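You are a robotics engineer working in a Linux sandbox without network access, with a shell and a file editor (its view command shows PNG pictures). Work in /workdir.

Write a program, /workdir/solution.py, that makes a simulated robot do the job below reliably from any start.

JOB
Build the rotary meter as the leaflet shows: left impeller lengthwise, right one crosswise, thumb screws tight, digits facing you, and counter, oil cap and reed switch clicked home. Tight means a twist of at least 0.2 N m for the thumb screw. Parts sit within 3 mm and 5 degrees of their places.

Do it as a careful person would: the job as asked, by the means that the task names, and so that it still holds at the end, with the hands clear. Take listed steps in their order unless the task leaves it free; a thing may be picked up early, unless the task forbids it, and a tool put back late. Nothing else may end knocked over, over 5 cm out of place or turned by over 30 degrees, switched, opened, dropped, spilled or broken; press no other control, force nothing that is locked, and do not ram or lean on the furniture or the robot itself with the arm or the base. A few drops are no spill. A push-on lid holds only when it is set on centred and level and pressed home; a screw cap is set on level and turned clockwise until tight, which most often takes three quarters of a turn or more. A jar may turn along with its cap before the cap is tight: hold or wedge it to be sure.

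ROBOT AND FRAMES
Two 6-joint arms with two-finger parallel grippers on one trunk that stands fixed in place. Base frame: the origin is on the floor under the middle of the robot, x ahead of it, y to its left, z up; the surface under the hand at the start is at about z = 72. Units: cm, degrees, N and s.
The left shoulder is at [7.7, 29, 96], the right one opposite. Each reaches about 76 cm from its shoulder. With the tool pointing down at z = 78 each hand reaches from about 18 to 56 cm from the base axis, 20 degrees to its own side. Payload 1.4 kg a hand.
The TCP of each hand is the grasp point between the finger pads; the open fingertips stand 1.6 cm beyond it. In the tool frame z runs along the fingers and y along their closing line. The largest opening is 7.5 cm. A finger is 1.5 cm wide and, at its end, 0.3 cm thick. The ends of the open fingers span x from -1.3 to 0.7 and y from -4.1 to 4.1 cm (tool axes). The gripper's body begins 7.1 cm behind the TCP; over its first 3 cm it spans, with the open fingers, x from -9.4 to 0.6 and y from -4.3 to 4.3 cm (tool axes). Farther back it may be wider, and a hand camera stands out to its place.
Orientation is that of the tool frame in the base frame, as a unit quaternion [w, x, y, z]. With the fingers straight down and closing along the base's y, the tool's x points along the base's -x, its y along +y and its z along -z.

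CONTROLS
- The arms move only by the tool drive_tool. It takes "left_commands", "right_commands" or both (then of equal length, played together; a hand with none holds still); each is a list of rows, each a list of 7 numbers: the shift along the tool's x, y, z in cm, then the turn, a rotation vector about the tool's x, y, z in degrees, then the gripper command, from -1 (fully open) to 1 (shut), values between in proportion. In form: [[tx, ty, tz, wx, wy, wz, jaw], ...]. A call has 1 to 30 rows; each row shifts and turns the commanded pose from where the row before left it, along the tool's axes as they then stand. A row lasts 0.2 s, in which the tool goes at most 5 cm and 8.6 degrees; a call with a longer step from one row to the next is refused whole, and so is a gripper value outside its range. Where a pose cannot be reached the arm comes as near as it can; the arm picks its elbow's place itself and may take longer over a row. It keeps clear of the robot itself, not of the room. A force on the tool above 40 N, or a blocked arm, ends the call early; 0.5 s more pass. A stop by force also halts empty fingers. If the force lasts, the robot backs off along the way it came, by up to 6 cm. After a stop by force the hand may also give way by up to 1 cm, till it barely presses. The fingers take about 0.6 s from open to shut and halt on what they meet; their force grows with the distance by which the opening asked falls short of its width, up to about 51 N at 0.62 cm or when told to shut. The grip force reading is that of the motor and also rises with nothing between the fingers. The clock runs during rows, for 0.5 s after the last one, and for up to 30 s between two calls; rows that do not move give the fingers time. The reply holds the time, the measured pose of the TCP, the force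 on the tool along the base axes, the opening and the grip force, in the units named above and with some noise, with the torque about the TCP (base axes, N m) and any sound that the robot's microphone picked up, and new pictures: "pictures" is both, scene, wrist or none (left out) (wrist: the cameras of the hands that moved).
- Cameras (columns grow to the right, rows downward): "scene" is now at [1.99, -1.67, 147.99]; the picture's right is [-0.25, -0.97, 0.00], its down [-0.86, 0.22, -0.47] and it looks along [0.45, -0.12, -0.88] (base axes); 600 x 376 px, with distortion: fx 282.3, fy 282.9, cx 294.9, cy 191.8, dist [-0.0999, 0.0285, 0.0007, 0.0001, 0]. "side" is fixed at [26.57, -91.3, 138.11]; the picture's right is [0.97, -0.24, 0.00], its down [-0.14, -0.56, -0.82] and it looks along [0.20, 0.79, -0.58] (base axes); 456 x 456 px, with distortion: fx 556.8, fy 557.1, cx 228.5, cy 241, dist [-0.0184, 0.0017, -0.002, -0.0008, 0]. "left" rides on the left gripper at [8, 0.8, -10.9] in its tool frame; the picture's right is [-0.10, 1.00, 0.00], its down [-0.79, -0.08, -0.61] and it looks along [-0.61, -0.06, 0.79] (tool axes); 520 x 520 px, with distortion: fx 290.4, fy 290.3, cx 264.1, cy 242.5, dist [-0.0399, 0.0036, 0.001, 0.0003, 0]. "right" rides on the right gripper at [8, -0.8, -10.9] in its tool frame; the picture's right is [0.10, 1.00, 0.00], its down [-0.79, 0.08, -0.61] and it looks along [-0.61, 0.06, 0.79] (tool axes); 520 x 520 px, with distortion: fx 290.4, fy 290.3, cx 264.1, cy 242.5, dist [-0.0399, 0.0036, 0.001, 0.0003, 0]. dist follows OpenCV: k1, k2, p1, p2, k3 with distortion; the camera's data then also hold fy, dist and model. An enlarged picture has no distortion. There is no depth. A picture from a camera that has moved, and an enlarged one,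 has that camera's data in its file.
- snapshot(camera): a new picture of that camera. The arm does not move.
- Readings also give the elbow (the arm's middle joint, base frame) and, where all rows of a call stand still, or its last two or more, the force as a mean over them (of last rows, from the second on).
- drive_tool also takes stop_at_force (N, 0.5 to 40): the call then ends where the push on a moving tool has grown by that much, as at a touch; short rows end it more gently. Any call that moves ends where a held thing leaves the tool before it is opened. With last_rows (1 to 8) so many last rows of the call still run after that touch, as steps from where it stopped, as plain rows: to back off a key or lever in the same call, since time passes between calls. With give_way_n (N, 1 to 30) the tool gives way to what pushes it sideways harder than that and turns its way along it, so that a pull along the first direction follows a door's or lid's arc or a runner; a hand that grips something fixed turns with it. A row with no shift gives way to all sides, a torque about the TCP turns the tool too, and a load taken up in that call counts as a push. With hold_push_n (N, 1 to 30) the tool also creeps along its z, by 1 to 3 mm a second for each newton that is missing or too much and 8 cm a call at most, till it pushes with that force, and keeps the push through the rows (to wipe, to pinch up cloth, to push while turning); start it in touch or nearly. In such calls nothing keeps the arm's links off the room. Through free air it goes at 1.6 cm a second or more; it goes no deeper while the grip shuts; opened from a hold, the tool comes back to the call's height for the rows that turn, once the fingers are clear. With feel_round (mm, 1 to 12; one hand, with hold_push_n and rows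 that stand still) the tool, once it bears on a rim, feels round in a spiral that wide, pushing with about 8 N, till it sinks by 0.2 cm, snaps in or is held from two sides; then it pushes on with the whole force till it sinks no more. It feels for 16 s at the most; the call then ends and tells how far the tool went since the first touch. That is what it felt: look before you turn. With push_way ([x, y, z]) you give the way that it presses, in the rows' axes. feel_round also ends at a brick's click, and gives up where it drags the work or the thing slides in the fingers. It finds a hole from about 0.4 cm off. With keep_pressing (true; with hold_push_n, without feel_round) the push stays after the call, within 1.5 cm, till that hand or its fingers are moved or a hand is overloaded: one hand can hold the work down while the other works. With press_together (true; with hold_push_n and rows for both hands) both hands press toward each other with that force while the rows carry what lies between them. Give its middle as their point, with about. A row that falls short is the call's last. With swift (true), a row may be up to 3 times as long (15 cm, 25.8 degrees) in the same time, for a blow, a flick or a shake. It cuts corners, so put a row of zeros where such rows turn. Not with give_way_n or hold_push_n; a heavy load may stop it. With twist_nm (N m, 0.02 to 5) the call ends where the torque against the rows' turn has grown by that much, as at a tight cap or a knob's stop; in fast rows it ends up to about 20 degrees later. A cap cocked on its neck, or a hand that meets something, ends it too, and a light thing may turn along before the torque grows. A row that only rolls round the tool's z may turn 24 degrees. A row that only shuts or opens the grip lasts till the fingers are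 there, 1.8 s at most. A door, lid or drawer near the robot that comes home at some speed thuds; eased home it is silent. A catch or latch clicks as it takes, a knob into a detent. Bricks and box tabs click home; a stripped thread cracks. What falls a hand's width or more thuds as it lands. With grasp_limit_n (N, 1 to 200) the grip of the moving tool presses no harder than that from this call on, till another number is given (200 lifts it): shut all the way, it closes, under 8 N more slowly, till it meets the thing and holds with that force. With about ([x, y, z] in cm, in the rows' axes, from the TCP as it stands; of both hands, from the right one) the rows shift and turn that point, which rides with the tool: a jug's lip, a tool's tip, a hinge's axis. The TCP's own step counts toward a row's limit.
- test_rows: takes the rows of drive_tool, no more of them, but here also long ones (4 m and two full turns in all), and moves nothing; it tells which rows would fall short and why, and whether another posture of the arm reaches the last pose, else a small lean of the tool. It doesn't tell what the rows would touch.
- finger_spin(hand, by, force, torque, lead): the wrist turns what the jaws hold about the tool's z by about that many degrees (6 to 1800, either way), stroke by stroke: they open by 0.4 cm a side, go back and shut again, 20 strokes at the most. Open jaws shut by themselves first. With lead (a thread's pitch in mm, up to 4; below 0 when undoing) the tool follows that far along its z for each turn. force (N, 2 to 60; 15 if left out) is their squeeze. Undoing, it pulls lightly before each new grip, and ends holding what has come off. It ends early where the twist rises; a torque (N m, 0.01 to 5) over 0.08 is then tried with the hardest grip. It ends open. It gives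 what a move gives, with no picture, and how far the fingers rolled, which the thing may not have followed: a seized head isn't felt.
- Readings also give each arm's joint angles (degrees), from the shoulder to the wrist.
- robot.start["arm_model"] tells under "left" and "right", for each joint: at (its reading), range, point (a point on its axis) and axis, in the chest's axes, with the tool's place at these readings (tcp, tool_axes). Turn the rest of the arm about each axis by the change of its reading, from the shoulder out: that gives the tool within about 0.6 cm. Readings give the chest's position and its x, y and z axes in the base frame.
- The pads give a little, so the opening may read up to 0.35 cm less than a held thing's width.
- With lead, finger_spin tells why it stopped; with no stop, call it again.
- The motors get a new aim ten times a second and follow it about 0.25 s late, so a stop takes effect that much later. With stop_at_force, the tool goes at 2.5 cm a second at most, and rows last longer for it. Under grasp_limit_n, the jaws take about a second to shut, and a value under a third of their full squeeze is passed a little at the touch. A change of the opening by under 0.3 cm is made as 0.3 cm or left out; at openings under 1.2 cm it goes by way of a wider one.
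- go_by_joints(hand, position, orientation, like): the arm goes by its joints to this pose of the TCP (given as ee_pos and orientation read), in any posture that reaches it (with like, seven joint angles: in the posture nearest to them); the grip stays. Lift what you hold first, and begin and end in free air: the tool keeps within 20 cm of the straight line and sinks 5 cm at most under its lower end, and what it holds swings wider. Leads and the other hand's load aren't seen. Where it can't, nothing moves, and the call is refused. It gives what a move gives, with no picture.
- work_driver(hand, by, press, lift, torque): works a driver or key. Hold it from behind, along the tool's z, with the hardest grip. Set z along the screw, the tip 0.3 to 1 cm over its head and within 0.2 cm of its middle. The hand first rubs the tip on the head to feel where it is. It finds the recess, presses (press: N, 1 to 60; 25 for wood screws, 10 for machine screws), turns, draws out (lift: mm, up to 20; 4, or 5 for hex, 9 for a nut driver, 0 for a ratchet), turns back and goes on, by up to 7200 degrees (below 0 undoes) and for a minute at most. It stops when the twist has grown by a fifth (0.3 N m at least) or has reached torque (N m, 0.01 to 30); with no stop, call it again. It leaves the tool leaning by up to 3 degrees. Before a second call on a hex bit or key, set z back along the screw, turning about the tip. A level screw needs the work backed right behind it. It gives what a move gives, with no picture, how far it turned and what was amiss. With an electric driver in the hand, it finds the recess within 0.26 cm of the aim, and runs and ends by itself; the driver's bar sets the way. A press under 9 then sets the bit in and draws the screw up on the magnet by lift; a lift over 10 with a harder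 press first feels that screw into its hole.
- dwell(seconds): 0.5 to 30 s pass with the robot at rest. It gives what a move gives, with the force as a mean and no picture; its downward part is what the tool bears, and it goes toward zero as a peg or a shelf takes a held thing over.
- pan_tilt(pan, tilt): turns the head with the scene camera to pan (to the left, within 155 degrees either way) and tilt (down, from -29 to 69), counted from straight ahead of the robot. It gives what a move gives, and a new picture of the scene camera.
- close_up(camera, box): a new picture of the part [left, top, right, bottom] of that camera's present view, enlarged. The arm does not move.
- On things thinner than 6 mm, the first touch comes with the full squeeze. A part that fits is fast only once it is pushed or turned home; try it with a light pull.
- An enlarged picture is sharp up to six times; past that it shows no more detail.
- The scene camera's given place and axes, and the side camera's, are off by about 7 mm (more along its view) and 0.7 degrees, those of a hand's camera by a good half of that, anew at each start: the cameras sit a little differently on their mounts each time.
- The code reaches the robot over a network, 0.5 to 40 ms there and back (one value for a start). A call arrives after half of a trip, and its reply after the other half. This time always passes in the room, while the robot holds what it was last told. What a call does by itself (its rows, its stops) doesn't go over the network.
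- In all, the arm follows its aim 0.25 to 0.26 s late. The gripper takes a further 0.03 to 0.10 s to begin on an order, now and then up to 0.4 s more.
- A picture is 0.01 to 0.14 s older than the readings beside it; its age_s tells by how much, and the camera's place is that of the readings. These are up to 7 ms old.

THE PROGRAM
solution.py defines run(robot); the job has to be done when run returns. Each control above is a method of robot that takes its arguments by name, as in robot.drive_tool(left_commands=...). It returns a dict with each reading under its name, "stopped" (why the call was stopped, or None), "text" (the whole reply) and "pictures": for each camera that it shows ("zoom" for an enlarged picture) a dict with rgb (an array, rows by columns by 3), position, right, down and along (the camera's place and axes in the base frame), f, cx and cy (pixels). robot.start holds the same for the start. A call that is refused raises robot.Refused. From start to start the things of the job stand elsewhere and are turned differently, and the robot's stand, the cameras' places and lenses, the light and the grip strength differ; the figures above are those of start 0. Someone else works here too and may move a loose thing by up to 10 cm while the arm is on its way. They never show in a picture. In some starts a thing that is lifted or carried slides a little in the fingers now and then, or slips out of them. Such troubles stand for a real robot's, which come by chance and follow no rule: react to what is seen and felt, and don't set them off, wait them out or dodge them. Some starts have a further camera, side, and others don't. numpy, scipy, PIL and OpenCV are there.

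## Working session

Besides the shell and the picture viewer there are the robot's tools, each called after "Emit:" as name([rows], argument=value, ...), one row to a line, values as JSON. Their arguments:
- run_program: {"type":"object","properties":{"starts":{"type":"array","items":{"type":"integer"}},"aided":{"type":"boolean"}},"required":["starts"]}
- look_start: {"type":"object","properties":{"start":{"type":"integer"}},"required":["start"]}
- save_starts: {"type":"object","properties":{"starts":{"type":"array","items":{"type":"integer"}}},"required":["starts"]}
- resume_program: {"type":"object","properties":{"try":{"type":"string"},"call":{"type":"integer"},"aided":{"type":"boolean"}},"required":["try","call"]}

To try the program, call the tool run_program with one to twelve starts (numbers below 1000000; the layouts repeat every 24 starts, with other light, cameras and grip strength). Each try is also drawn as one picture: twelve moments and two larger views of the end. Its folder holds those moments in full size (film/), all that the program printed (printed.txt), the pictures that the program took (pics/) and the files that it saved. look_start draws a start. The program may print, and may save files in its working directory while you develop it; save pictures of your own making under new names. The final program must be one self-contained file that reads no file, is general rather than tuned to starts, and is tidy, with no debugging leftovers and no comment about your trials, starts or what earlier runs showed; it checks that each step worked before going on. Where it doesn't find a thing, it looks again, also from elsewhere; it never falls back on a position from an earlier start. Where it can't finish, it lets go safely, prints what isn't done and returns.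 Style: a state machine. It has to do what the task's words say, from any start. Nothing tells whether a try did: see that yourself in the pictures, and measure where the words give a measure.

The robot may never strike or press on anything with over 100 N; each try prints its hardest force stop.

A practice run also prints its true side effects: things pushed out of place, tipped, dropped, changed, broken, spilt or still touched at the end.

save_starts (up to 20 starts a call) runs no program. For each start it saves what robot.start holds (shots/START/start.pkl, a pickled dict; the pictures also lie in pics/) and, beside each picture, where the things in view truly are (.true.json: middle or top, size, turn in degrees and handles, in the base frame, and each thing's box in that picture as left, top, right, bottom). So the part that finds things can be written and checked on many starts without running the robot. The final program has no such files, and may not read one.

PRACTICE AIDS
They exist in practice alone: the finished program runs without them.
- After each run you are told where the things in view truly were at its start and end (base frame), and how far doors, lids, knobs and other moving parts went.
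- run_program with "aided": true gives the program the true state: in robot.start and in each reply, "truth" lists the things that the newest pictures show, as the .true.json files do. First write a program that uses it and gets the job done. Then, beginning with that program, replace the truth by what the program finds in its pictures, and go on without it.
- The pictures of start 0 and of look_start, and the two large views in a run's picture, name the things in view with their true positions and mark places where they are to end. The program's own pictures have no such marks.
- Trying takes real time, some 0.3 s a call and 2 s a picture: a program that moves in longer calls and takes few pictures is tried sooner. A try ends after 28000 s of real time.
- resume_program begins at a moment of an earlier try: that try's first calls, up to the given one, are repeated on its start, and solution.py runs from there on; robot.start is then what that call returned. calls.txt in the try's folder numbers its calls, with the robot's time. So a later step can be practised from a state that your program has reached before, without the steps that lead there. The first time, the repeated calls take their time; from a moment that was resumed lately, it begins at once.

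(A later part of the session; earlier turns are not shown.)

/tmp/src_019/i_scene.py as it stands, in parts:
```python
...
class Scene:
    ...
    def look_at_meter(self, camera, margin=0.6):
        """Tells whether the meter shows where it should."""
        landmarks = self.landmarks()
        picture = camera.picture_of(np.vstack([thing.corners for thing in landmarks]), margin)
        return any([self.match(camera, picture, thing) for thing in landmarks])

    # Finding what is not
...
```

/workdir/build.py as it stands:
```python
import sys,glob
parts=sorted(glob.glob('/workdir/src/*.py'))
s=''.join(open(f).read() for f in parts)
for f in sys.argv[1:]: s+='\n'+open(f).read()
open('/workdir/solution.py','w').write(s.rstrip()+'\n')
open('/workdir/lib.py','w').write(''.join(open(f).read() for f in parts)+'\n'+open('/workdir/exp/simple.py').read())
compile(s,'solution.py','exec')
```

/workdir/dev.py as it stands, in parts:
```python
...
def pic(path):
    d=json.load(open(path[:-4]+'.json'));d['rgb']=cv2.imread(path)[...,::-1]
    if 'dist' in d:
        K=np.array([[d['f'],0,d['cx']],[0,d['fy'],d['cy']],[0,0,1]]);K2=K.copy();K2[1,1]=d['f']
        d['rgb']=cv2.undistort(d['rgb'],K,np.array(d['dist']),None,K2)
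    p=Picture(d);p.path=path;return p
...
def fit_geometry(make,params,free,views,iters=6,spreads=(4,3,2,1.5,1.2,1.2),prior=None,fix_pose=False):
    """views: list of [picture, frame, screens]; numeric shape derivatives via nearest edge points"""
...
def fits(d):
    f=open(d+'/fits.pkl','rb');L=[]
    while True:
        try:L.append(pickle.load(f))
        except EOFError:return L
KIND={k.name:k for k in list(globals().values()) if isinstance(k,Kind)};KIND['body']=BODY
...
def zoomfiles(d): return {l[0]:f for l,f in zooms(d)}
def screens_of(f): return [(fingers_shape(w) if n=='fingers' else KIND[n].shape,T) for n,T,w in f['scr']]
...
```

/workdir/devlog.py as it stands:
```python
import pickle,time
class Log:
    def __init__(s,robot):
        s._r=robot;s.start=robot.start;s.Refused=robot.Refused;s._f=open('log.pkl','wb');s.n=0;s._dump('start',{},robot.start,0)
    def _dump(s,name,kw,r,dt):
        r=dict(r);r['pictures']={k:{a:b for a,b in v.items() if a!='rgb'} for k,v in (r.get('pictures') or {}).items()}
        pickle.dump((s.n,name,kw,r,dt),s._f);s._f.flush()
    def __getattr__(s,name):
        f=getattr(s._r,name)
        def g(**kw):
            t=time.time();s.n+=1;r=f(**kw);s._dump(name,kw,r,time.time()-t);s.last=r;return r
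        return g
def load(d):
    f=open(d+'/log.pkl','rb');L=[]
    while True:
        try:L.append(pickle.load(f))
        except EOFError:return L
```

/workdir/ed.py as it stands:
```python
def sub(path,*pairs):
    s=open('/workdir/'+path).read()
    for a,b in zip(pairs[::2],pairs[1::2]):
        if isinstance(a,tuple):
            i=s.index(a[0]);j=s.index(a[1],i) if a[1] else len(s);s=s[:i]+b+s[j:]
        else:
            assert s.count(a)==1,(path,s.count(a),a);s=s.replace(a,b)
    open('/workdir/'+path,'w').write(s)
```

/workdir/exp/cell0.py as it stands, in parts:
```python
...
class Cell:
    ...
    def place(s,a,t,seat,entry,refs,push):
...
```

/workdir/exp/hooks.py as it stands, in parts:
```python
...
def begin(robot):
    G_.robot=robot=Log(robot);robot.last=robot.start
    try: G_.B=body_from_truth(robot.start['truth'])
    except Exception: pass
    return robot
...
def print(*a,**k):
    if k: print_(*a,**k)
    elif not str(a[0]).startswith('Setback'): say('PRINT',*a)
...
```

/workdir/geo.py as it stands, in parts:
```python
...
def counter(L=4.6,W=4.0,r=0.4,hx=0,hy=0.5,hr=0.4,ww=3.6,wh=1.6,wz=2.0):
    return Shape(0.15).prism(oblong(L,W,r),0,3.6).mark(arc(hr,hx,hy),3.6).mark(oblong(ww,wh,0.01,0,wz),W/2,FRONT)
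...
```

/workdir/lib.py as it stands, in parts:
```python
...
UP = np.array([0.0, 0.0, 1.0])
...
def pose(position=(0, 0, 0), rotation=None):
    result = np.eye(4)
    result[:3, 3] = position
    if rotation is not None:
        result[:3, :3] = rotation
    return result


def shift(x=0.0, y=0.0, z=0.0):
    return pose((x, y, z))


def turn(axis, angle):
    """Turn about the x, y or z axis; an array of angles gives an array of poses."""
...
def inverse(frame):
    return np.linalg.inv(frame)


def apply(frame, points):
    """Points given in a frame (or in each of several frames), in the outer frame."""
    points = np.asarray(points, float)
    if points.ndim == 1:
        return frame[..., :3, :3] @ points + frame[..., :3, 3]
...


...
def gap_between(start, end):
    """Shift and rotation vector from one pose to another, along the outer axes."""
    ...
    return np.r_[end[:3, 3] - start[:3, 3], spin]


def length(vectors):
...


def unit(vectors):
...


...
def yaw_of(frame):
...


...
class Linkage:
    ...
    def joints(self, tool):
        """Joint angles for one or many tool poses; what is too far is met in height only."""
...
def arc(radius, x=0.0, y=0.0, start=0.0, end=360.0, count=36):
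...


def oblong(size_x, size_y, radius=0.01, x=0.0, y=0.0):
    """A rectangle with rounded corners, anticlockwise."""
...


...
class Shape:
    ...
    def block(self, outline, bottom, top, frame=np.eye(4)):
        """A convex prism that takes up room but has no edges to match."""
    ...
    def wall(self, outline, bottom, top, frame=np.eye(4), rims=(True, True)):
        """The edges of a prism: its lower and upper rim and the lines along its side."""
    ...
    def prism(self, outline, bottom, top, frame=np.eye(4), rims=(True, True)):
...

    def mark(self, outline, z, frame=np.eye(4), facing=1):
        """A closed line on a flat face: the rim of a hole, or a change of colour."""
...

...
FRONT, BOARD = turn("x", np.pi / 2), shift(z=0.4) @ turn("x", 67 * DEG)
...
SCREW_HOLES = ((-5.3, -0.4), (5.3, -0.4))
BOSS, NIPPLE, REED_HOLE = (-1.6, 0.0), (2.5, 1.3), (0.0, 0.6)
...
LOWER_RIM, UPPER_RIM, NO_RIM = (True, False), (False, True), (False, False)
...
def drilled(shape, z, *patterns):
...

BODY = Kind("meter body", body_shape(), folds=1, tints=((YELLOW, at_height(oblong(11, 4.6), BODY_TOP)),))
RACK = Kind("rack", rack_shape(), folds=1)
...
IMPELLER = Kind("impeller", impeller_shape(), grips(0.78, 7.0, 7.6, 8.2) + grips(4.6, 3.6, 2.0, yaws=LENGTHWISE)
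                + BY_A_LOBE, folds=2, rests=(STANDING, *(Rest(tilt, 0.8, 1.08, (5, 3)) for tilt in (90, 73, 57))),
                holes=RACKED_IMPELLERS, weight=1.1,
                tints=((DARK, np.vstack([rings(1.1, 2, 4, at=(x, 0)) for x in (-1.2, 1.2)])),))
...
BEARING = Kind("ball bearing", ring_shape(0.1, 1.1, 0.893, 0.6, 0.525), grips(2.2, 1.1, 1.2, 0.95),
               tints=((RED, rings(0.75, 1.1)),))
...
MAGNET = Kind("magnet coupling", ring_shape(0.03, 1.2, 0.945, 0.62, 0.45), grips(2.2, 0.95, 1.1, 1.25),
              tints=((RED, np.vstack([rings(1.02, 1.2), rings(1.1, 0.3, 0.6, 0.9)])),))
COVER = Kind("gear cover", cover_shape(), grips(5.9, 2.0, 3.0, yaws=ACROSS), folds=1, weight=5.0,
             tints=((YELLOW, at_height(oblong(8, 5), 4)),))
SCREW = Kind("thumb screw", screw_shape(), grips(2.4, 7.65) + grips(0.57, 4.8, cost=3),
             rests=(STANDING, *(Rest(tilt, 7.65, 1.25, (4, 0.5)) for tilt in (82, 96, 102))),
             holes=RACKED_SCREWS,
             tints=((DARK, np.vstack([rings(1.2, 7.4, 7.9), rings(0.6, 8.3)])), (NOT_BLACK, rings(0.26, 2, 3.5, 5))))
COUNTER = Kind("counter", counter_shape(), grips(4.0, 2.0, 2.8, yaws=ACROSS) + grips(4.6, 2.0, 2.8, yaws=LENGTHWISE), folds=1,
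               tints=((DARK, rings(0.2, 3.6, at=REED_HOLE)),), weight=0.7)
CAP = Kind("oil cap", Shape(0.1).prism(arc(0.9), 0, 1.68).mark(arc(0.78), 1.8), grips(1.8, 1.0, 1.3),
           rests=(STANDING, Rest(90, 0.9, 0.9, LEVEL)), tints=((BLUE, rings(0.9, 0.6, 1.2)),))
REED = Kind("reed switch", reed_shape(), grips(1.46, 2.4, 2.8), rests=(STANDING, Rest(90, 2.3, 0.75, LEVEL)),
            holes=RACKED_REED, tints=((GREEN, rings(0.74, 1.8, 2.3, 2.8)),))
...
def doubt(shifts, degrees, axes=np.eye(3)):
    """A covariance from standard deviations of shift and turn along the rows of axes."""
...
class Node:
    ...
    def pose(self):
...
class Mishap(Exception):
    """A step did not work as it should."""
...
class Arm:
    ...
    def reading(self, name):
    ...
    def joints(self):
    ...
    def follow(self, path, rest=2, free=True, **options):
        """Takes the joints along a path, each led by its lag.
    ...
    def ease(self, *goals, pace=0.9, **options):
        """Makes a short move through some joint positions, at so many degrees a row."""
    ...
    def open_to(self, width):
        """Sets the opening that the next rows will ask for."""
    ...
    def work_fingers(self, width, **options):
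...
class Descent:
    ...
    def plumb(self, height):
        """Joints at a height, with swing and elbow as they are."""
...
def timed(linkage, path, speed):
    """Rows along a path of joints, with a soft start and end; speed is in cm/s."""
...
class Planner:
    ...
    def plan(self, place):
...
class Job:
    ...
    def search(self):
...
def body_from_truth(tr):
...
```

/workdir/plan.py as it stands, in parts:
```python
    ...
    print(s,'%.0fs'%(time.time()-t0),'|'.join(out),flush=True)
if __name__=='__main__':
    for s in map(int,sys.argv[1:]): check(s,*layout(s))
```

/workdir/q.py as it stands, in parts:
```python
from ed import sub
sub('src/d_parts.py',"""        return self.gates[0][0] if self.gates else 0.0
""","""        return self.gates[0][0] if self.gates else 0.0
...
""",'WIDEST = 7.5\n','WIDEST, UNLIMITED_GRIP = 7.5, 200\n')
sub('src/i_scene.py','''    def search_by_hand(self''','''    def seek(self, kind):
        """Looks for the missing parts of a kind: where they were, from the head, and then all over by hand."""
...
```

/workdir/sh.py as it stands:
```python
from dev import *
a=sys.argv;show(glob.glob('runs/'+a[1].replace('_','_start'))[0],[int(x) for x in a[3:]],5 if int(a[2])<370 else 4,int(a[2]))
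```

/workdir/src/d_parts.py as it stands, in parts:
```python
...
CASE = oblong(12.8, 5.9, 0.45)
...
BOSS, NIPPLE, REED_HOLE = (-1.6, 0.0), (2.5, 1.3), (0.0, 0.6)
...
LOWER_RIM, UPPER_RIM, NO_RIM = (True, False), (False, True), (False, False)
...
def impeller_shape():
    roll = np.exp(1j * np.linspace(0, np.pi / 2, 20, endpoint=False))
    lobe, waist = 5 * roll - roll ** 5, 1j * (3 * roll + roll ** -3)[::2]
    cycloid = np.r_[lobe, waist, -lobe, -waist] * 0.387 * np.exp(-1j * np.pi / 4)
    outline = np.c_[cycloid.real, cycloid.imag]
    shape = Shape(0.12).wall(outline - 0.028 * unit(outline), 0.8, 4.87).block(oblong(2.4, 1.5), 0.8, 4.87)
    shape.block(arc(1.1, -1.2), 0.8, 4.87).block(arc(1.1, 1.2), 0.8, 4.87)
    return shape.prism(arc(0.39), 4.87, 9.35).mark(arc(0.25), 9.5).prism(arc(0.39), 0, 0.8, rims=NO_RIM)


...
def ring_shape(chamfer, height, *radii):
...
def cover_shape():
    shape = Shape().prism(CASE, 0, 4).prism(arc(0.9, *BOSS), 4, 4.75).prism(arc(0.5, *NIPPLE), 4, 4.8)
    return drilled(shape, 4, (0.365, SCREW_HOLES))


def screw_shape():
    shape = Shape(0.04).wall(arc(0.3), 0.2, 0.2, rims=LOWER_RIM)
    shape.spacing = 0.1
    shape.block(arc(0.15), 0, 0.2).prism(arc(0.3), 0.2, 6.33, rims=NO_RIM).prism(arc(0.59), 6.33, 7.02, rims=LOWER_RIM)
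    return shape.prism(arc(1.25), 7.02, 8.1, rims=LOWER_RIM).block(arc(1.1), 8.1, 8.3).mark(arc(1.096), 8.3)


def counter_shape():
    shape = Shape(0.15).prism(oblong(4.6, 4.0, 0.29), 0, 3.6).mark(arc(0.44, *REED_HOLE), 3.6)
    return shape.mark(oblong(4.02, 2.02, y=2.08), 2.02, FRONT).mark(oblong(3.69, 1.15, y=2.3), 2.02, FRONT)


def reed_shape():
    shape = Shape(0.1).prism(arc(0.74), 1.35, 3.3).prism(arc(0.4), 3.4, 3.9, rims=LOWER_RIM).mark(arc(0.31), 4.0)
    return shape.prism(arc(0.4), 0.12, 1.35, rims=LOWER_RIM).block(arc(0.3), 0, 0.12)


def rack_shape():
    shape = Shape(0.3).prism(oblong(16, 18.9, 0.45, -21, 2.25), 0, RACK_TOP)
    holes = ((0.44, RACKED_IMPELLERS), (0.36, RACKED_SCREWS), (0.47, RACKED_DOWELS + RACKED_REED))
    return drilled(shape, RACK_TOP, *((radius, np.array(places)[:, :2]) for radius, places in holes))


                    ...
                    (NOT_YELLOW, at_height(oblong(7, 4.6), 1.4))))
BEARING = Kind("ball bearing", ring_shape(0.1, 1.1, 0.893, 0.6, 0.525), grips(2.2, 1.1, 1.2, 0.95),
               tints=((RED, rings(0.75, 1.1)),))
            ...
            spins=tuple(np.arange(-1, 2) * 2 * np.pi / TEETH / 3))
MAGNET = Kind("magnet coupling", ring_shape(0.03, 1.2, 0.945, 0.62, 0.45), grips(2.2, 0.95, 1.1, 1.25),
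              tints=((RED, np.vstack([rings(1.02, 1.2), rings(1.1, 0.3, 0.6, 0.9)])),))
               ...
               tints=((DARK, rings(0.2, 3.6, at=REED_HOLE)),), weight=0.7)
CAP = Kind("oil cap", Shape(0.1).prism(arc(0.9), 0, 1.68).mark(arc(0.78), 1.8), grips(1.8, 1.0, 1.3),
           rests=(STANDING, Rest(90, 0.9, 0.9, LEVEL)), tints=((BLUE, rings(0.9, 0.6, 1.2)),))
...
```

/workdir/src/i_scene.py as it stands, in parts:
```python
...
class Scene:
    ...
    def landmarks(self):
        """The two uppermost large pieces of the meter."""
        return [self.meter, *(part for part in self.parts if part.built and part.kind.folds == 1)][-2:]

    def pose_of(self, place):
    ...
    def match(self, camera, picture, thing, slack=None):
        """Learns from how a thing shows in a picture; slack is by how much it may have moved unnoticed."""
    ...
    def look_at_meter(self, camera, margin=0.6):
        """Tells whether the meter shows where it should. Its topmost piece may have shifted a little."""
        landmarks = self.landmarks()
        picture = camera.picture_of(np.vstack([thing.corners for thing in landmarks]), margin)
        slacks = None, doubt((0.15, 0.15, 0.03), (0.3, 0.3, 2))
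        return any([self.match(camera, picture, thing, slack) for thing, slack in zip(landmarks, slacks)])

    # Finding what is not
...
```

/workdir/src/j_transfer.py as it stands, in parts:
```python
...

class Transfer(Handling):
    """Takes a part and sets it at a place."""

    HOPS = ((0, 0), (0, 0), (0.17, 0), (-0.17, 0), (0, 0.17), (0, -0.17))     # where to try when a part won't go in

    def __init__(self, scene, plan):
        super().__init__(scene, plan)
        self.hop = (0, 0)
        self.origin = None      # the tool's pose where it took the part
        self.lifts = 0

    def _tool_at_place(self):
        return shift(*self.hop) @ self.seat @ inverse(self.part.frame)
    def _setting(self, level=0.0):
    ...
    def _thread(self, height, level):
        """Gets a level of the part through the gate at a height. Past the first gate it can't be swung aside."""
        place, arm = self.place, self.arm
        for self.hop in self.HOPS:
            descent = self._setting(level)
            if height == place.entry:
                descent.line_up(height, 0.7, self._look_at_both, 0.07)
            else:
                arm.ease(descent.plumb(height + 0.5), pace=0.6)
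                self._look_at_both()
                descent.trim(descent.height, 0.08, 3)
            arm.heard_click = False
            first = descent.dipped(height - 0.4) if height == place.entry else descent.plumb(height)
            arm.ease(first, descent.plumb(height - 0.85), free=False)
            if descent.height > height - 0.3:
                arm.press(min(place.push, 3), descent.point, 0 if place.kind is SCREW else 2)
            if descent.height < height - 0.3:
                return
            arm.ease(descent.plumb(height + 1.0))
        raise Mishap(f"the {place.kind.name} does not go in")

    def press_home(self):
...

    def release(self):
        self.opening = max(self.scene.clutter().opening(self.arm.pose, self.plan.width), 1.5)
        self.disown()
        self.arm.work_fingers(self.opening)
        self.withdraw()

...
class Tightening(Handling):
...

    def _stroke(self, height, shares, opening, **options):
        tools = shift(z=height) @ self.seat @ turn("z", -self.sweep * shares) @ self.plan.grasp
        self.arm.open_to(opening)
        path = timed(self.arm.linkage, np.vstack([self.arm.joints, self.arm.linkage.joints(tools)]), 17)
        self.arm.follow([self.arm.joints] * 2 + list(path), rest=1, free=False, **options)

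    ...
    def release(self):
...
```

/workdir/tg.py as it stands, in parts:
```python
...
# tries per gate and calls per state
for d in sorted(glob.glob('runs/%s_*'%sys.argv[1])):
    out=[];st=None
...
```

```bash
cd /workdir && awk '/^PLAN thumb/{f=1} f{print} /^RELEASE/{if(f)exit}' runs/022_start31/out.txt | grep -v "plate m" | cut -c1-150 | awk '/^LIFT/{f=1} f' | head -70
```

```text
LIFT #407 t622
	#409 l screw m0.80 n261 s1.0 [0.03 -0.07 -0.09 -0.04 -0. 0.8 ] 
	in hand [0.03 -0. 0.01 -0.49 0.11 -0.84] w 2.28 TRUE [-25.2 1.9 7.2] foot 3.0 yaw 0 tilt 2 belief [-25.29 1.75 7.1 ] yaw 2 tilt 3
CARRY #409 t624
	#411 l screw m0.77 n260 s0.5 [0.03 -0.02 -0.03 -0.01 -0. -0.27] 
	#412 l cover m0.81 n419 s2.9 [0.08 0.4 -0.13 0.08 0.17 -0.02] WIDE(0.81) 
INSERT #412 t629
	#414 l screw m0.76 n260 s0.4 [0.02 -0.02 -0.02 0. 0.03 -0.01] 
	#415 l cover m0.82 n419 s3.5 [-0.06 -0.34 0.19 -0.27 -0.15 -0.14] WIDE(0.82) 
	trim 5.7 x0 [0.03 0.05] [0.03 0.05 0. 0.98 1.75 0.24] h6.74
	press 2 0 #417 t636 [0.01 -0.16 0.05] F [-1.4, 1.5, 4.3]
	#420 l screw m0.76 n260 s0.4 [0.01 -0.01 -0.01 -0.02 -0.04 -0.21] 
	#421 l cover m0.82 n419 s1.4 [-0.06 0.05 0.11 -0.11 0.04 0.06] 
	trim 5.7 x1 [-0.07 -0.08] [-0.03 0.01 0.01 1.1 2.01 0.36] h6.77
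	#423 l screw m0.77 n260 s0.3 [0.02 -0.01 -0.02 -0. 0. -0.03] 
	#424 l cover m0.81 n419 s1.4 [-0.03 0.05 0. 0.03 -0.02 0. ] 
	trim 5.7 x0 [0.04 0.08] [0.04 0.08 0.01 1.14 1.94 0.5 ] h6.74
	press 2 0 #426 t646 [0.04 -0.09 0.02] F [-0.5, 0.3, 4.0]
	#429 l screw m0.73 n260 s0.3 [-0.01 0.01 0.01 -0.04 -0.02 0.15] 
	#430 l cover m0.82 n416 s0.6 [-0.01 0.01 0.04 -0.03 -0. 0.04] 
	trim 5.7 x2 [0.07 -0.09] [0.04 -0.04 -0.02 0.93 2.39 0.11] h6.03
	#433 l screw m0.73 n260 s0.3 [0. -0. -0. -0.03 -0.03 0.2 ] 
	#434 l cover m0.82 n417 s1.7 [-0.01 0. 0.05 -0.03 -0.03 -0.02] 
	trim 5.7 x0 [0.04 -0.05] [0.04 -0.05 -0.02 0.93 2.39 -0.07] h6.01
	press 2 0 #436 t657 [0.08 -0.06 0.05] F [1.6, -1.2, 5.5]
	#439 l screw m0.75 n260 s0.4 [0.02 -0.01 -0.01 -0. -0.03 0.03] 
	#440 l cover m0.82 n419 s0.8 [-0.02 0.03 0. 0.02 -0.03 -0.06] 
	trim 5.7 x0 [-0.01 0.04] [-0.01 0.04 0.01 1.38 2.12 0.21] h6.23
	press 2 0 #442 t665 [-0.11 0.14 -0.28] F [2.4, -0.7, 2.9]
	#445 l screw m0.77 n260 s0.7 [0.02 -0.01 -0.01 -0.05 -0.06 0.1 ] 
	#446 l cover m0.83 n420 s2.4 [-0.04 -0. -0.01 0.12 -0.11 0.15] 
	trim 5.7 x4 [-0.15 0.06] [-0.02 0.01 0.01 1.04 2.66 -0.07] h6.78
	#451 l screw m0.77 n260 s0.9 [0.02 -0.02 -0.01 -0.07 -0.06 0.02] 
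	#452 l cover m0.82 n419 s2.0 [-0.04 0.01 -0.01 0.07 -0.08 0.11] 
	trim 5.7 x0 [-0. 0.04] [-0. 0.04 0.01 1.09 2.63 -0.04] h6.78
	= left thumb screw [-0.18 0.04 0.62 0.95 -0.02 -0.09] TRUE [-5.3 -0.4 10.2] foot 6.1 yaw 27 tilt 1 belief [-5.36 -0.55 10.39] yaw 30 tilt 1
PRESS #454 t681
	= left thumb screw [-0.11 0.07 0.58 0.94 -0.06 -0.02] TRUE [-5.3 -0.4 10.2] foot 6.0 yaw 27 tilt 1 belief [-5.38 -0.49 10.35] yaw 30 tilt 1
RELEASE #455 t682
```

```bash
cd /workdir && cat > /tmp/e3.py <<'EOF'
from ed import sub
sub('src/d_parts.py',
'prism(arc(0.74), 1.35, 3.3)','prism(arc(0.748), 1.35, 3.3)',
'prism(arc(0.9), 0, 1.68).mark(arc(0.78), 1.8)','prism(arc(0.888), 0, 1.68).mark(arc(0.77), 1.8)',
'prism(arc(1.25), 7.02, 8.1, rims=LOWER_RIM).block(arc(1.1), 8.1, 8.3).mark(arc(1.096), 8.3)','prism(arc(1.26), 7.02, 8.1, rims=LOWER_RIM).block(arc(1.1), 8.1, 8.3).mark(arc(1.105), 8.3)',
'outline - 0.028 * unit(outline)','outline - 0.042 * unit(outline)')
EOF
./py /tmp/e3.py && python3 build.py && (for k in reed cap; do ./py bias.py 022 $k; done & for k in screw impel; do ./py bias.py 022 $k; ./py bias.py 019 $k; done; wait)
```

```text
('reed switch', False) 15 [ 0.75 -0.29 -0.1  -0.1   0.07 -0.11] [0.02 0.83 0.13 0.06 0.07 0.13]
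('reed switch', True) 28 [ 0.68 -0.55 -0.18 -0.03 -0.03 -0.17] [0.03 1.38 0.07 0.05 0.07 0.07]
('oil cap', False) 4 [ 0.78 -0.46  0.08  0.03 -0.01  0.06] [0.03 0.57 0.06 0.06 0.03 0.06]
('oil cap', True) 11 [0.74 0.87 0.19 0.01 0.02 0.12] [0.06 0.55 0.08 0.06 0.07 0.08]
('thumb screw', False) 45 [ 0.67 -0.41 -0.17  0.04  0.01 -0.07] [0.05 0.28 0.06 0.06 0.07 0.08]
('thumb screw', True) 31 [ 0.78 -0.15 -0.08  0.04 -0.06 -0.04] [0.04 0.54 0.09 0.06 0.12 0.08]
('thumb screw', False) 24 [ 0.68 -0.35 -0.17  0.03 -0.   -0.07] [0.04 0.38 0.07 0.07 0.06 0.08]
('thumb screw', True) 21 [ 0.74 -0.01 -0.05 -0.01 -0.08 -0.05] [0.05 0.27 0.04 0.07 0.09 0.06]
('impeller', False) 8 [ 0.76  0.39  0.01 -0.07 -0.01 -0.04] [0.07 0.44 0.06 0.02 0.03 0.04]
('impeller', True) 33 [ 0.75  0.48  0.12 -0.03 -0.01  0.08] [0.03 0.37 0.06 0.08 0.06 0.07]
('impeller', False) 8 [ 0.75  0.1   0.05 -0.07 -0.03 -0.  ] [0.05 0.74 0.11 0.03 0.03 0.04]
('impeller', True) 32 [ 0.74  0.32  0.12 -0.05 -0.02  0.04] [0.05 0.66 0.11 0.09 0.09 0.09]
```

```bash
cd /workdir && sed -n 35,60p dev.py; sed -n 90,108p dev.py; grep -E "(switch|cap) m" runs/022_start31/out.txt | cut -c1-40 | tr '\n' ' '
```

```text
def fit_geometry(make,params,free,views,iters=6,spreads=(4,3,2,1.5,1.2,1.2),prior=None,fix_pose=False):
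    """views: list of [picture, frame, screens]; numeric shape derivatives via nearest edge points"""
    from scipy.spatial import cKDTree
    for it in range(iters):
        sh=make(**params);alts=[make(**{**params,k:params[k]+0.01}) for k in free];n=len(free)
        H=np.eye(n)*4;g=np.zeros(n);store=[];sp=spreads[min(it,len(spreads)-1)];res=[]
        for v in views:
            p,T=v[:2];eye=inverse(T)[:3,3];P,D=sh.visible_edges(eye);ok=p.holds(p.project(apply(T,P)))
            for s2,T2 in v[2]: ok&=~s2.hides(inverse(T2)[:3,3],apply(inverse(T2)@T,P),0.1)
            P,D=P[ok],D[ok];px_,nr=p.outline(T,P,D);m,c=p.nearest_edges(px_,nr,sp*1.3);J=p.sensitivity(T,P,nr);G=np.zeros((len(P),n))
            for k,a in enumerate(alts):
                if len(a.edges)==len(sh.edges): A=a.edges[cKDTree(sh.edges[:,0]).query(P)[1],0]
                else:
                    A,DA=a.facing_edges(eye);i=cKDTree(np.c_[A,DA*.3]).query(np.c_[P,D*.3])[1];t=unit(D+DA[i]);A=A[i]-t*((A[i]-P)*t).sum(1)[:,None]
                G[:,k]=(np.clip((A-P)/0.01,-2,2)*J[:,:3]).sum(1)
            w=c/(1+(m/sp)**2)**2;Hp=J.T@(w[:,None]*J)+np.eye(6)*1e-1;gp=J.T@(w*m)
            if len(v)>3: Hp=Hp+v[4];gp=gp-v[4]@step_of(inverse(v[3])@T)
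            if fix_pose: Hp=Hp+1e12*np.eye(6)
            X=G.T@(w[:,None]*J);Hi=np.linalg.inv(Hp)
            H+=G.T@(w[:,None]*G)-X@Hi@X.T;g+=G.T@(w*m)-X@Hi@gp;store.append((Hi,gp,X));res.append((c*np.exp(-.5*m**2)).mean())
        d=np.linalg.solve(H,g)
        for k,x in zip(free,d):params[k]+=x
        for v,(Hi,gp,X) in zip(views,store): v[1]=v[1]@nudge(Hi@(gp-X.T@d))
    sd=np.sqrt(np.diag(np.linalg.inv(H)))
    print('match %.2f'%np.mean(res),', '.join('%s=%.3f'%(k,params[k])+('?' if s>0.02 else '') for k,s in zip(free,sd)))
    return params
def views(ds,name,least=.3,cam=None):
    return [[pic(zoomfiles(d)[f['n']]),f['frame'],screens_of(f)] for d in ds for f in fits(d) if f['name']==name and f['match']>least]
def overlay(p,shape,T,scr,im=None,col=(255,0,255)):
    if im is None: im=np.ascontiguousarray(p.rgb[...,::-1].astype(np.uint8))
    P,D=shape.visible_edges(inverse(T)[:3,3])
    for s2,T2 in scr:
        if len(P):P=P[~s2.hides(inverse(T2)[:3,3],apply(inverse(T2)@T,P),0.04)]
    for u,v in p.project(apply(T,P)):
        if abs(u)+abs(v)<1e4: cv2.circle(im,(int(u*16),int(v*16)),12,col,-1,cv2.LINE_AA,4)
    return im
def show(d,ns,cols=4,size=None):
    F=fits(d);ims=[]
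    for n in ns:
        p=pic(zoomfiles(d)[n]);im=np.ascontiguousarray(p.rgb[...,::-1].astype(np.uint8))
        for k,f in enumerate([f for f in F if f['n']==n]): overlay(p,fingers_shape(f['w']) if f['name']=='fingers' else KIND[f['name']].shape,f['frame'],screens_of(f),im,[(255,0,255),(0,255,0),(0,0,255),(255,255,0)][k%4])
        if im.shape[0]==im.shape[1]: im=np.ascontiguousarray(im[::-1,::-1])
        cv2.putText(im,str(n),(5,22),0,.7,(0,0,255),2);ims.append(im)
    mont(ims,'/tmp/m.png',min(cols,len(ims)),size)
@functools.cache
	#629 r cap m0.79 n166 s1.6 [-0.17 0.15  	#631 r cap m0.78 n166 s1.1 [-0.04 -0.03 	#634 r cap m0.77 n166 s1.8 [-0.01 0.08  	#639 r cap m0.82 n123 s0.4 [-0. -0.03 - 	#641 r cap m0.81 n121 s0.1 [-0. -0.02 0 	#644 r cap m0.83 n121 s0.3 [0. -0.04 0. 	#649 r cap m0.83 n121 s0.3 [0. -0.04 0. 	#657 r cap m0.79 n158 s0.8 [0. 0.03 0.0 	#660 r switch m0.85 n161 s1.7 [-0.13 0. 	#662 r switch m0.82 n164 s1.5 [0.02 -0. 	#664 r switch m0.83 n164 s1.0 [-0.02 -0 	#668 r switch m0.80 n121 s0.7 [0.01 -0. 	#670 r switch m0.71 n121 s0.4 [-0.03 -0 	#673 r switch m0.70 n121 s0.5 [-0. -0.0 	#677 r switch m0.70 n121 s0.3 [-0. -0.0 	#687 r switch m0.77 n138 s1.3 [-0.1 -0. 
```

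```bash
cd /workdir && ./py sh.py 022_31 500 631 644 662 673
```

```text
(no output)
```

View /tmp/m.png

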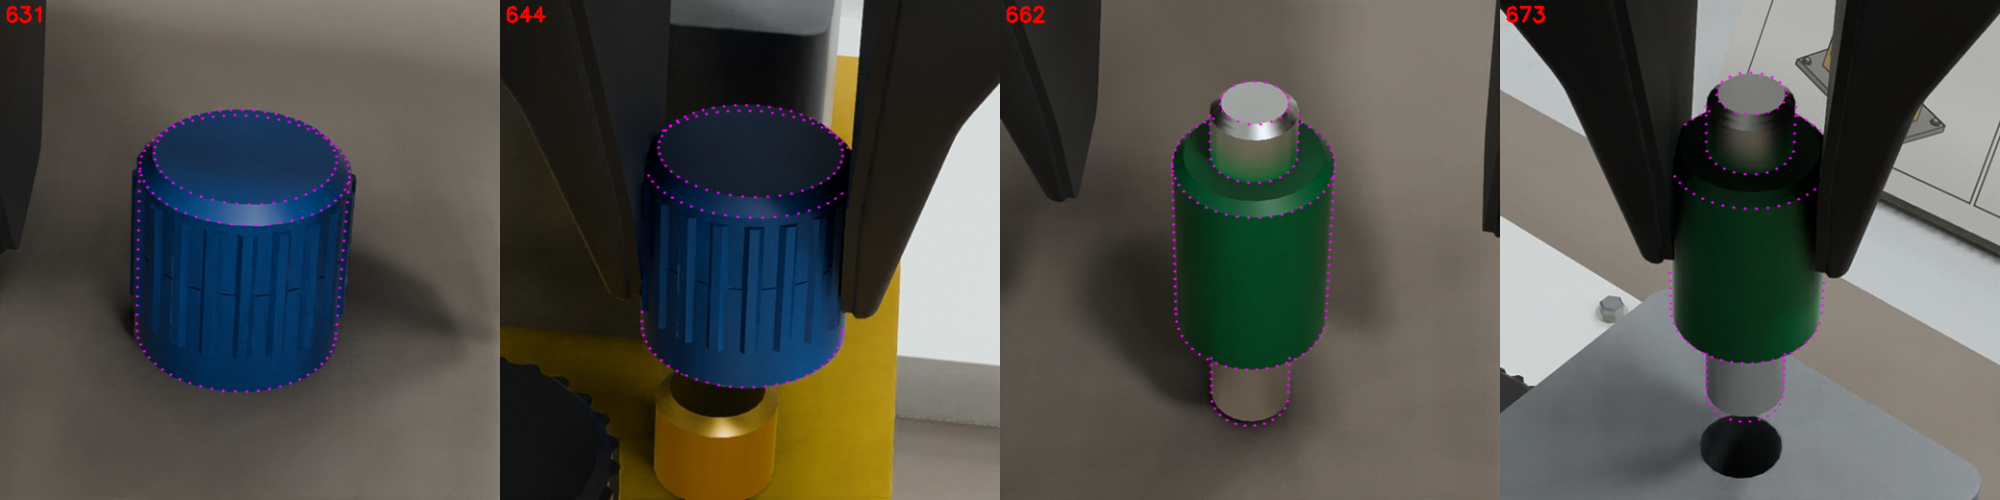

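```bash
cd /workdir && cat > gfit.py <<'EOF'
from dev import *
def tviews(name,runs=('022',),most=14):
    V=[];k=KIND[name]
    for d in sorted(sum([glob.glob('runs/%s_*'%r) for r in runs],[])):
        L={l[0]:l for l in load(d)};B=body_from_truth(L[0][3]['truth']);W=[];zf=zoomfiles(d)
        for f in fits(d):
            body=[T for n,T,w in f['scr'] if n=='meter body']
            if f['name']!=name or not body or f['cam']=='scene' or f['match']<.5: continue
            M=inverse(body[0]);mid=apply(M@f['frame'],k.shape.middle)
            c=[apply(inverse(B),t['centre']) for t in L[f['n']][3].get('truth',[]) if t['name']==k.name]
            if not c: continue
            c=min(c,key=lambda c:length(c-mid));near=length(mid[:2])<7
            W.append((f,body[0]@pose(c-mid)@M@f['frame'],np.diag([1,1,1,0,0,0])*(1/.08**2 if near else 1/.5**2)))
        for f,T,H in W[::1+len(W)//most]: V.append([pic(zf[f['n']]),f['frame'],screens_of(f),T,H])
    return V
def report(V,k):
    e=np.array([[(apply(v[1],k.shape.middle)-apply(v[3],k.shape.middle))@a for a in (unit(v[1][:3,3]),np.array([0,1,0]))] for v in V if v[4][0,0]>10]);print(len(e),e.mean(0),e.std(0))
if __name__=='__main__':
  if sys.argv[1]=='reed':
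    def mk(R,z0,z1,rb,zt,r1,z2,r2,z3,r0,zc):
        return Shape(.1).prism(arc(R),z0,z1).mark(arc(rb),zt).prism(arc(r1),zt,z2).mark(arc(r2),z3).prism(arc(r0),zc,z0,rims=LOWER_RIM)
    P=dict(R=.745,z0=1.35,z1=3.3,rb=.65,zt=3.4,r1=.4,z2=3.9,r2=.31,z3=4.,r0=.4,zc=.14);V=tviews('reed switch');report(V,REED)
    for i in range(2): fit_geometry(mk,P,list(P),V,spreads=(3,2,1.5,1.2));report(V,REED)
  if sys.argv[1]=='cap':
    def mk(R,z0,z1,rt,h,Rr): return Shape(.1).block(arc(R),z0,z1).wall(arc(R),z0,z0+.25,rims=LOWER_RIM).wall(arc(Rr),.35,1.5,rims=NO_RIM).wall(arc(R),z1,z1,rims=UPPER_RIM).mark(arc(rt),h)
    P=dict(R=.9,z0=0,z1=1.68,rt=.78,h=1.8,Rr=.93);V=tviews('oil cap',('022','019'));report(V,CAP)
    for i in range(2): fit_geometry(mk,P,list(P),V,spreads=(3,2,1.5,1.2));report(V,CAP)
EOF
(./py gfit.py reed & ./py gfit.py cap; wait)
```

```text
18 [ 0.12 -0.02] [0.08 0.06]
match 0.80 R=0.901, z0=-0.004?, z1=1.648?, rt=0.778, h=1.767?, Rr=0.941
18 [0.   0.01] [0.08 0.06]
match 0.81 R=0.901, z0=-0.004?, z1=1.648?, rt=0.778, h=1.767?, Rr=0.941
18 [0.   0.01] [0.09 0.06]
24 [-0.11 -0.03] [0.1  0.06]
match 0.79 R=0.741, z0=1.297, z1=3.281, rb=0.644, zt=3.384, r1=0.398, z2=3.877, r2=0.300, z3=3.979, r0=0.407, zc=0.079
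24 [-0.01 -0.01] [0.07 0.06]
match 0.79 R=0.741, z0=1.297, z1=3.282, rb=0.643, zt=3.384, r1=0.397, z2=3.878, r2=0.299, z3=3.979, r0=0.407, zc=0.087
24 [-0.01 -0.01] [0.07 0.06]
```

```bash
cd /workdir && cat > /tmp/g2.py <<'EOF'
from gfit import *
def go(mk,P,k,free=None,most=10):
    V=tviews(k.name,most=most);print(k.name);report(V,k)
    fit_geometry(mk,P,free or list(P),V,spreads=(3,2,1.5,1.2));report(V,k)
if sys.argv[1]=='a':
    def mk(r,zc,zs,rc,zk,R,z1,rt,h):
        s=Shape(0.04).wall(arc(r), zc, zc, rims=LOWER_RIM);s.spacing=.1
        return s.block(arc(.15),0,zc).prism(arc(r),zc,zs,rims=NO_RIM).prism(arc(rc),zs,zk,rims=LOWER_RIM).prism(arc(R),zk,z1,rims=LOWER_RIM).block(arc(1.1),z1,h).mark(arc(rt),h)
    go(mk,dict(r=.3,zc=.2,zs=6.33,rc=.59,zk=7.02,R=1.25,z1=8.1,rt=1.1,h=8.3),SCREW,['r','zc','zs','rc','zk','R','rt','h'],16)
    def mk(a,b,r,h,rh,yh): return Shape(0.15).prism(oblong(a,b,r), 0, h).mark(arc(rh, 0,yh), h).mark(oblong(4.02, 2.02, y=2.08), 2.02, FRONT).mark(oblong(3.69, 1.15, y=2.3), 2.02, FRONT)
    go(mk,dict(a=4.6,b=4.,r=.29,h=3.6,rh=.44,yh=.6),COUNTER)
    def mk(R,c,h,r1,r2,r3): return drilled(Shape(0.1).block(arc(R - c), 0, c).prism(arc(R), c, h),h,*((r,[(0,0)]) for r in (r1,r2,r3)))
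    go(mk,dict(R=1.1,c=.1,h=1.1,r1=.893,r2=.6,r3=.525),BEARING)
    go(mk,dict(R=1.1,c=.03,h=1.2,r1=.945,r2=.62,r3=.45),MAGNET)
else:
    def mk(k,ins,z0,z1,r,z2,r2,h):
        roll = np.exp(1j * np.linspace(0, np.pi / 2, 20, endpoint=False))
        lobe, waist = 5 * roll - roll ** 5, 1j * (3 * roll + roll ** -3)[::2]
        cycloid = np.r_[lobe, waist, -lobe, -waist] * k/6 * np.exp(-1j * np.pi / 4)
        outline = np.c_[cycloid.real, cycloid.imag]
        shape = Shape(0.12).wall(outline - ins * unit(outline), z0,z1).block(oblong(2.4, 1.5), z0,z1)
        shape.block(arc(1.1, -1.2), z0,z1).block(arc(1.1, 1.2), z0,z1)
        return shape.prism(arc(r), z1, z2).mark(arc(r2), h).prism(arc(r), 0, z0, rims=NO_RIM)
    go(mk,dict(k=2.322,ins=.035,z0=.8,z1=4.87,r=.39,z2=9.35,r2=.25,h=9.5),IMPELLER)
    def mk(a,b,r,h,rb,hb,rn,hn,rh): return drilled(Shape().prism(oblong(a,b,r), 0, h).prism(arc(rb, *BOSS), h, hb).prism(arc(rn, *NIPPLE), h, hn),h,(rh,SCREW_HOLES))
    go(mk,dict(a=12.8,b=5.9,r=.45,h=4,rb=.9,hb=4.75,rn=.5,hn=4.8,rh=.365),COVER)
EOF
(./py /tmp/g2.py a >/tmp/a.txt 2>&1 & ./py /tmp/g2.py b; wait; cat /tmp/a.txt)
```

```text
impeller
21 [ 0.09 -0.03] [0.08 0.09]
match 0.82 k=2.315, ins=0.025, z0=0.813?, z1=4.841?, r=0.395, z2=9.286, r2=0.253, h=9.436
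21 [0.02 0.01] [0.06 0.09]
gear cover
37 [ 0.07 -0.02] [0.07 0.07]
match 0.90 a=12.795, b=5.899, r=0.426, h=3.965, rb=0.855, hb=4.787, rn=0.544, hn=4.754, rh=0.369
37 [0.03 0.02] [0.07 0.07]
thumb screw
40 [-0.13  0.08] [0.08 0.05]
match 0.76 r=0.300, zc=0.268?, zs=6.433, rc=0.613, zk=7.106, R=1.259, rt=1.102, h=8.384
40 [0.   0.01] [0.06 0.05]
counter
29 [0.05 0.01] [0.08 0.06]
match 0.91 a=4.597, b=4.002, r=0.294, h=3.587, rh=0.432, yh=0.601
29 [0.02 0.02] [0.08 0.06]
ball bearing
19 [-0.02 -0.  ] [0.07 0.05]
match 0.90 R=1.101, c=0.082?, h=1.090?, r1=0.896, r2=0.603, r3=0.528
19 [0. 0.] [0.06 0.05]
magnet coupling
20 [-0.09  0.03] [0.11 0.09]
match 0.83 R=1.103, c=0.042?, h=1.223?, r1=0.949, r2=0.622, r3=0.452
20 [-0.    0.01] [0.1  0.08]
```

```bash
cd /workdir && cat > /tmp/e4.py <<'EOF'
from ed import sub
sub('src/d_parts.py',
('def reed_shape','def rack_shape'),'''def cap_shape():
    shape = Shape(0.1).block(arc(0.9), 0, 1.65).wall(arc(0.9), 0, 0.25, rims=LOWER_RIM)
    return shape.wall(arc(0.94), 0.35, 1.5, rims=NO_RIM).wall(arc(0.9), 1.6, 1.65, rims=UPPER_RIM).mark(arc(0.78), 1.77)


def reed_shape():
    shape = Shape(0.1).prism(arc(0.742), 1.3, 3.28).mark(arc(0.644), 3.38).prism(arc(0.4), 3.38, 3.88)
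    return shape.mark(arc(0.3), 3.98).prism(arc(0.405), 0.09, 1.3, rims=LOWER_RIM).block(arc(0.3), 0, 0.09)


''',
'Shape(0.1).prism(arc(0.888), 0, 1.68).mark(arc(0.77), 1.8)','cap_shape()',
'''0.2, 6.33, rims=NO_RIM).prism(arc(0.59), 6.33, 7.02,''','''0.2, 6.36, rims=NO_RIM).prism(arc(0.61), 6.36, 7.03,''',
'prism(arc(1.26), 7.02, 8.1, rims=LOWER_RIM).block(arc(1.1), 8.1, 8.3).mark(arc(1.105), 8.3)','prism(arc(1.26), 7.03, 8.1, rims=LOWER_RIM).block(arc(1.1), 8.1, 8.3).mark(arc(1.102), 8.31)',
'* 0.387 *','* 0.386 *','outline - 0.042 * unit','outline - 0.025 * unit',
'prism(arc(0.39), 4.87, 9.35).mark(arc(0.25), 9.5).prism(arc(0.39), 0, 0.8,','prism(arc(0.395), 4.87, 9.32).mark(arc(0.25), 9.47).prism(arc(0.395), 0, 0.8,',
'''Shape().prism(CASE, 0, 4).prism(arc(0.9, *BOSS), 4, 4.75).prism(arc(0.5, *NIPPLE), 4, 4.8)
    return drilled(shape, 4, (0.365,''','''Shape().prism(CASE, 0.02, 4).prism(arc(0.86, *BOSS), 4, 4.81).prism(arc(0.545, *NIPPLE), 4, 4.79)
    return drilled(shape, 4, (0.37,''',
'mark(arc(0.44, *REED_HOLE), 3.6)','mark(arc(0.433, *REED_HOLE), 3.6)',
'ring_shape(0.1, 1.1, 0.893, 0.6, 0.525)','ring_shape(0.09, 1.1, 0.896, 0.603, 0.528)',
'ring_shape(0.03, 1.2, 0.945, 0.62, 0.45)','ring_shape(0.02, 1.2, 0.95, 0.622, 0.452)')
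sub('src/i_scene.py',
'''        """The two uppermost large pieces of the meter."""
        return [self.meter, *(part for part in self.parts if part.built and part.kind.folds == 1)][-2:]
''','''        """The large pieces of the meter that show from above: body and plate, and later cover and counter."""
        pieces = [self.meter, *(part for part in self.parts if part.built and part.kind.folds == 1)]
        return pieces[2:] or pieces
''',
'''        """Tells whether the meter shows where it should. Its topmost piece may have shifted a little."""''','''        """Tells whether the meter shows where it should."""''',
'''        slacks = None, doubt((0.15, 0.15, 0.03), (0.3, 0.3, 2))
        return any([self.match(camera, picture, thing, slack) for thing, slack in zip(landmarks, slacks)])
''','''        return any([self.match(camera, picture, thing) for thing in landmarks])
''')
sub('src/j_transfer.py',
'''    HOPS = ((0, 0), (0, 0), (0.17, 0), (-0.17, 0), (0, 0.17), (0, -0.17))     # where to try when a part won't go in
''','''    TRIES_AT_A_GATE = 8
''',
'''        for self.hop in self.HOPS:
            descent = self._setting(level)
''','''        descent, misses = self._setting(level), []
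        while len(misses) < self.TRIES_AT_A_GATE:
            self.hop = likeliest_spot(unit(apply(self.part.pose, level * UP) - arm.camera.pose[:3, 3])[:2], misses)
''',
'''                return
            arm.ease(descent.plumb(height + 1.0))
''','''                return
            misses.append(apply(self.part.pose - self.seat, level * UP)[:2])
            arm.ease(descent.plumb(height + 1.0))
''',
'''class Transfer(Handling):''','''def likeliest_spot(sight, misses):
    """Where to try next for a gate that was not at some spots. Pictures tell least along the line of sight."""
    def catches(spot):
        return np.exp(-(length(spots - spot) / 0.14) ** 4)

    spots = np.mgrid[-0.5:0.5:21j, -0.5:0.5:21j].reshape(2, -1).T
    spread = 0.1 ** 2 * np.eye(2) + 0.2 ** 2 * np.outer(sight, sight)
    odds = (1 + (spots @ np.linalg.inv(spread) * spots).sum(1)) ** -2.0
    for miss in misses:
        odds *= 1 - 0.9 * catches(miss)
    return spots[(catches(spots[:, None]) @ odds).argmax()]


class Transfer(Handling):''',
('''    def _stroke(self, height, shares''','''    def release(self):
        self.arm.work_fingers(self.opening, grasp'''),
'''    def _stroke(self, height, end, **options):
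        """Turns the hand about the screw, up to a clockwise angle from where the strokes begin."""
        arm = self.arm
        start = -yaw_of(inverse(self.seat) @ arm.pose @ inverse(self.plan.grasp))
        tools = shift(z=height) @ self.seat @ turn("z", -np.linspace(start, end, 20)[1:]) @ self.plan.grasp
        path = timed(arm.linkage, np.vstack([arm.joints, arm.linkage.joints(tools)]), 17)
        arm.follow([arm.joints] * 2 + list(path), rest=1, free=False, **options)

    def _turn(self, height):
        """One stroke clockwise. Gives the twist that is read at its end."""
        self.arm.open_to(0)
        try:
            self._stroke(height, self.sweep, grasp_limit_n=self.GRIP, twist_nm=self.TIGHT)
        except Stopped:
            if not re.search("twist|torque", self.arm.reply["stopped"] or ""):
                raise
            return np.inf
        if not self.holding:
            raise Mishap("the fingers have slipped off the thumb screw")
        return self.arm.reading("wrist_torque")[2]

    def turn_down(self):
        """Tells whether the twist has risen in two strokes running, or in three where that comes early."""
        sinks = self.PITCH * self.sweep / (2 * np.pi)
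        height = np.clip(gap_between(self.seat, self.part.pose)[2], 0, self.place.thread)
        easy, hard = [0.1], 0
        for _ in range(int((height + 0.5) / sinks)):
            twist = self._turn(height)
            hard = hard + 1 if twist > np.median(easy) + 0.8 * self.TIGHT else 0
            if hard == 2 + (height > 0.15):
                return True
            if hard:
                self.arm.work_fingers(self.plan.width + 1.6)
            else:
                easy.append(twist)
                height = max(height - sinks, 0)
                self.arm.open_to(self.plan.width + 1.6)
            self._stroke(height, 0)
        return False

''')
EOF
./py /tmp/e4.py && python3 build.py && cat > /tmp/t.py <<'EOF'
from dev import *
m=[]
for i in range(9): m.append(likeliest_spot(np.array([.9,0]),m))
print(np.round(m,2).tolist())
EOF
./py /tmp/t.py; for s in 29 24; do grep -B16 -A1 "bearing does not sit" runs/022_start$s/out.txt | grep -E "^\s=|press|PLAN" | cut -c1-170; done
```

```text
[[0.0, 0.0], [0.15, 0.0], [-0.15, 0.0], [-0.3, 0.0], [0.3, 0.0], [0.0, -0.1], [0.0, 0.15], [-0.2, -0.15], [0.2, -0.15]]
	= right ball bearing [-0.01 0.06 0.61 -0.4 0.8 0.54] TRUE [1.5 0. 7.7] foot 7.1 yaw -123 tilt 1 belief [1.53 -0.01 7.76] yaw -179 tilt 1
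	= right ball bearing [-0.04 0.07 0.53 -0.37 0.9 0.54] TRUE [1.5 0. 7.7] foot 7.1 yaw -123 tilt 1 belief [1.53 -0.04 7.68] yaw -179 tilt 1
	= right ball bearing [0.06 -0.05 0.36 1.38 1.72 -0.28] TRUE [1.5 0. 7.6] foot 7.0 yaw -125 tilt 2 belief [1.66 0.07 7.51] yaw 180 tilt 3
	= left ball bearing [-0.03 0.02 0.51 -0.6 0.29 -0.18] TRUE [-1.5 0. 7.7] foot 7.1 yaw 47 tilt 1 belief [-1.62 -0.03 7.66] yaw -50 tilt 1
	= left ball bearing [-0.03 0.02 0.52 -0.6 0.3 -0.18] TRUE [-1.5 0. 7.7] foot 7.1 yaw 47 tilt 1 belief [-1.62 -0.02 7.67] yaw -50 tilt 1
	= left ball bearing [-0.04 0.06 0.36 -1.6 0.3 0.27] TRUE [-1.6 0. 7.7] foot 7.1 yaw 49 tilt 2 belief [-1.67 -0.03 7.51] yaw -50 tilt 2
	= right ball bearing [0.03 0.09 0.61 -0.74 1.3 0.42] TRUE [1.6 0.1 7.9] foot 7.3 yaw 39 tilt 1 belief [1.51 0.04 7.76] yaw 120 tilt 2
	= right ball bearing [0.04 0.08 0.64 -0.64 1.32 0.46] TRUE [1.6 0.1 7.9] foot 7.3 yaw 39 tilt 1 belief [1.52 0.05 7.79] yaw 120 tilt 2
	= right ball bearing [0.04 -0.05 0.29 -3.29 2.74 -0.45] TRUE [1.6 0. 7.6] foot 6.9 yaw 39 tilt 5 belief [1.62 0.07 7.44] yaw 120 tilt 5
```

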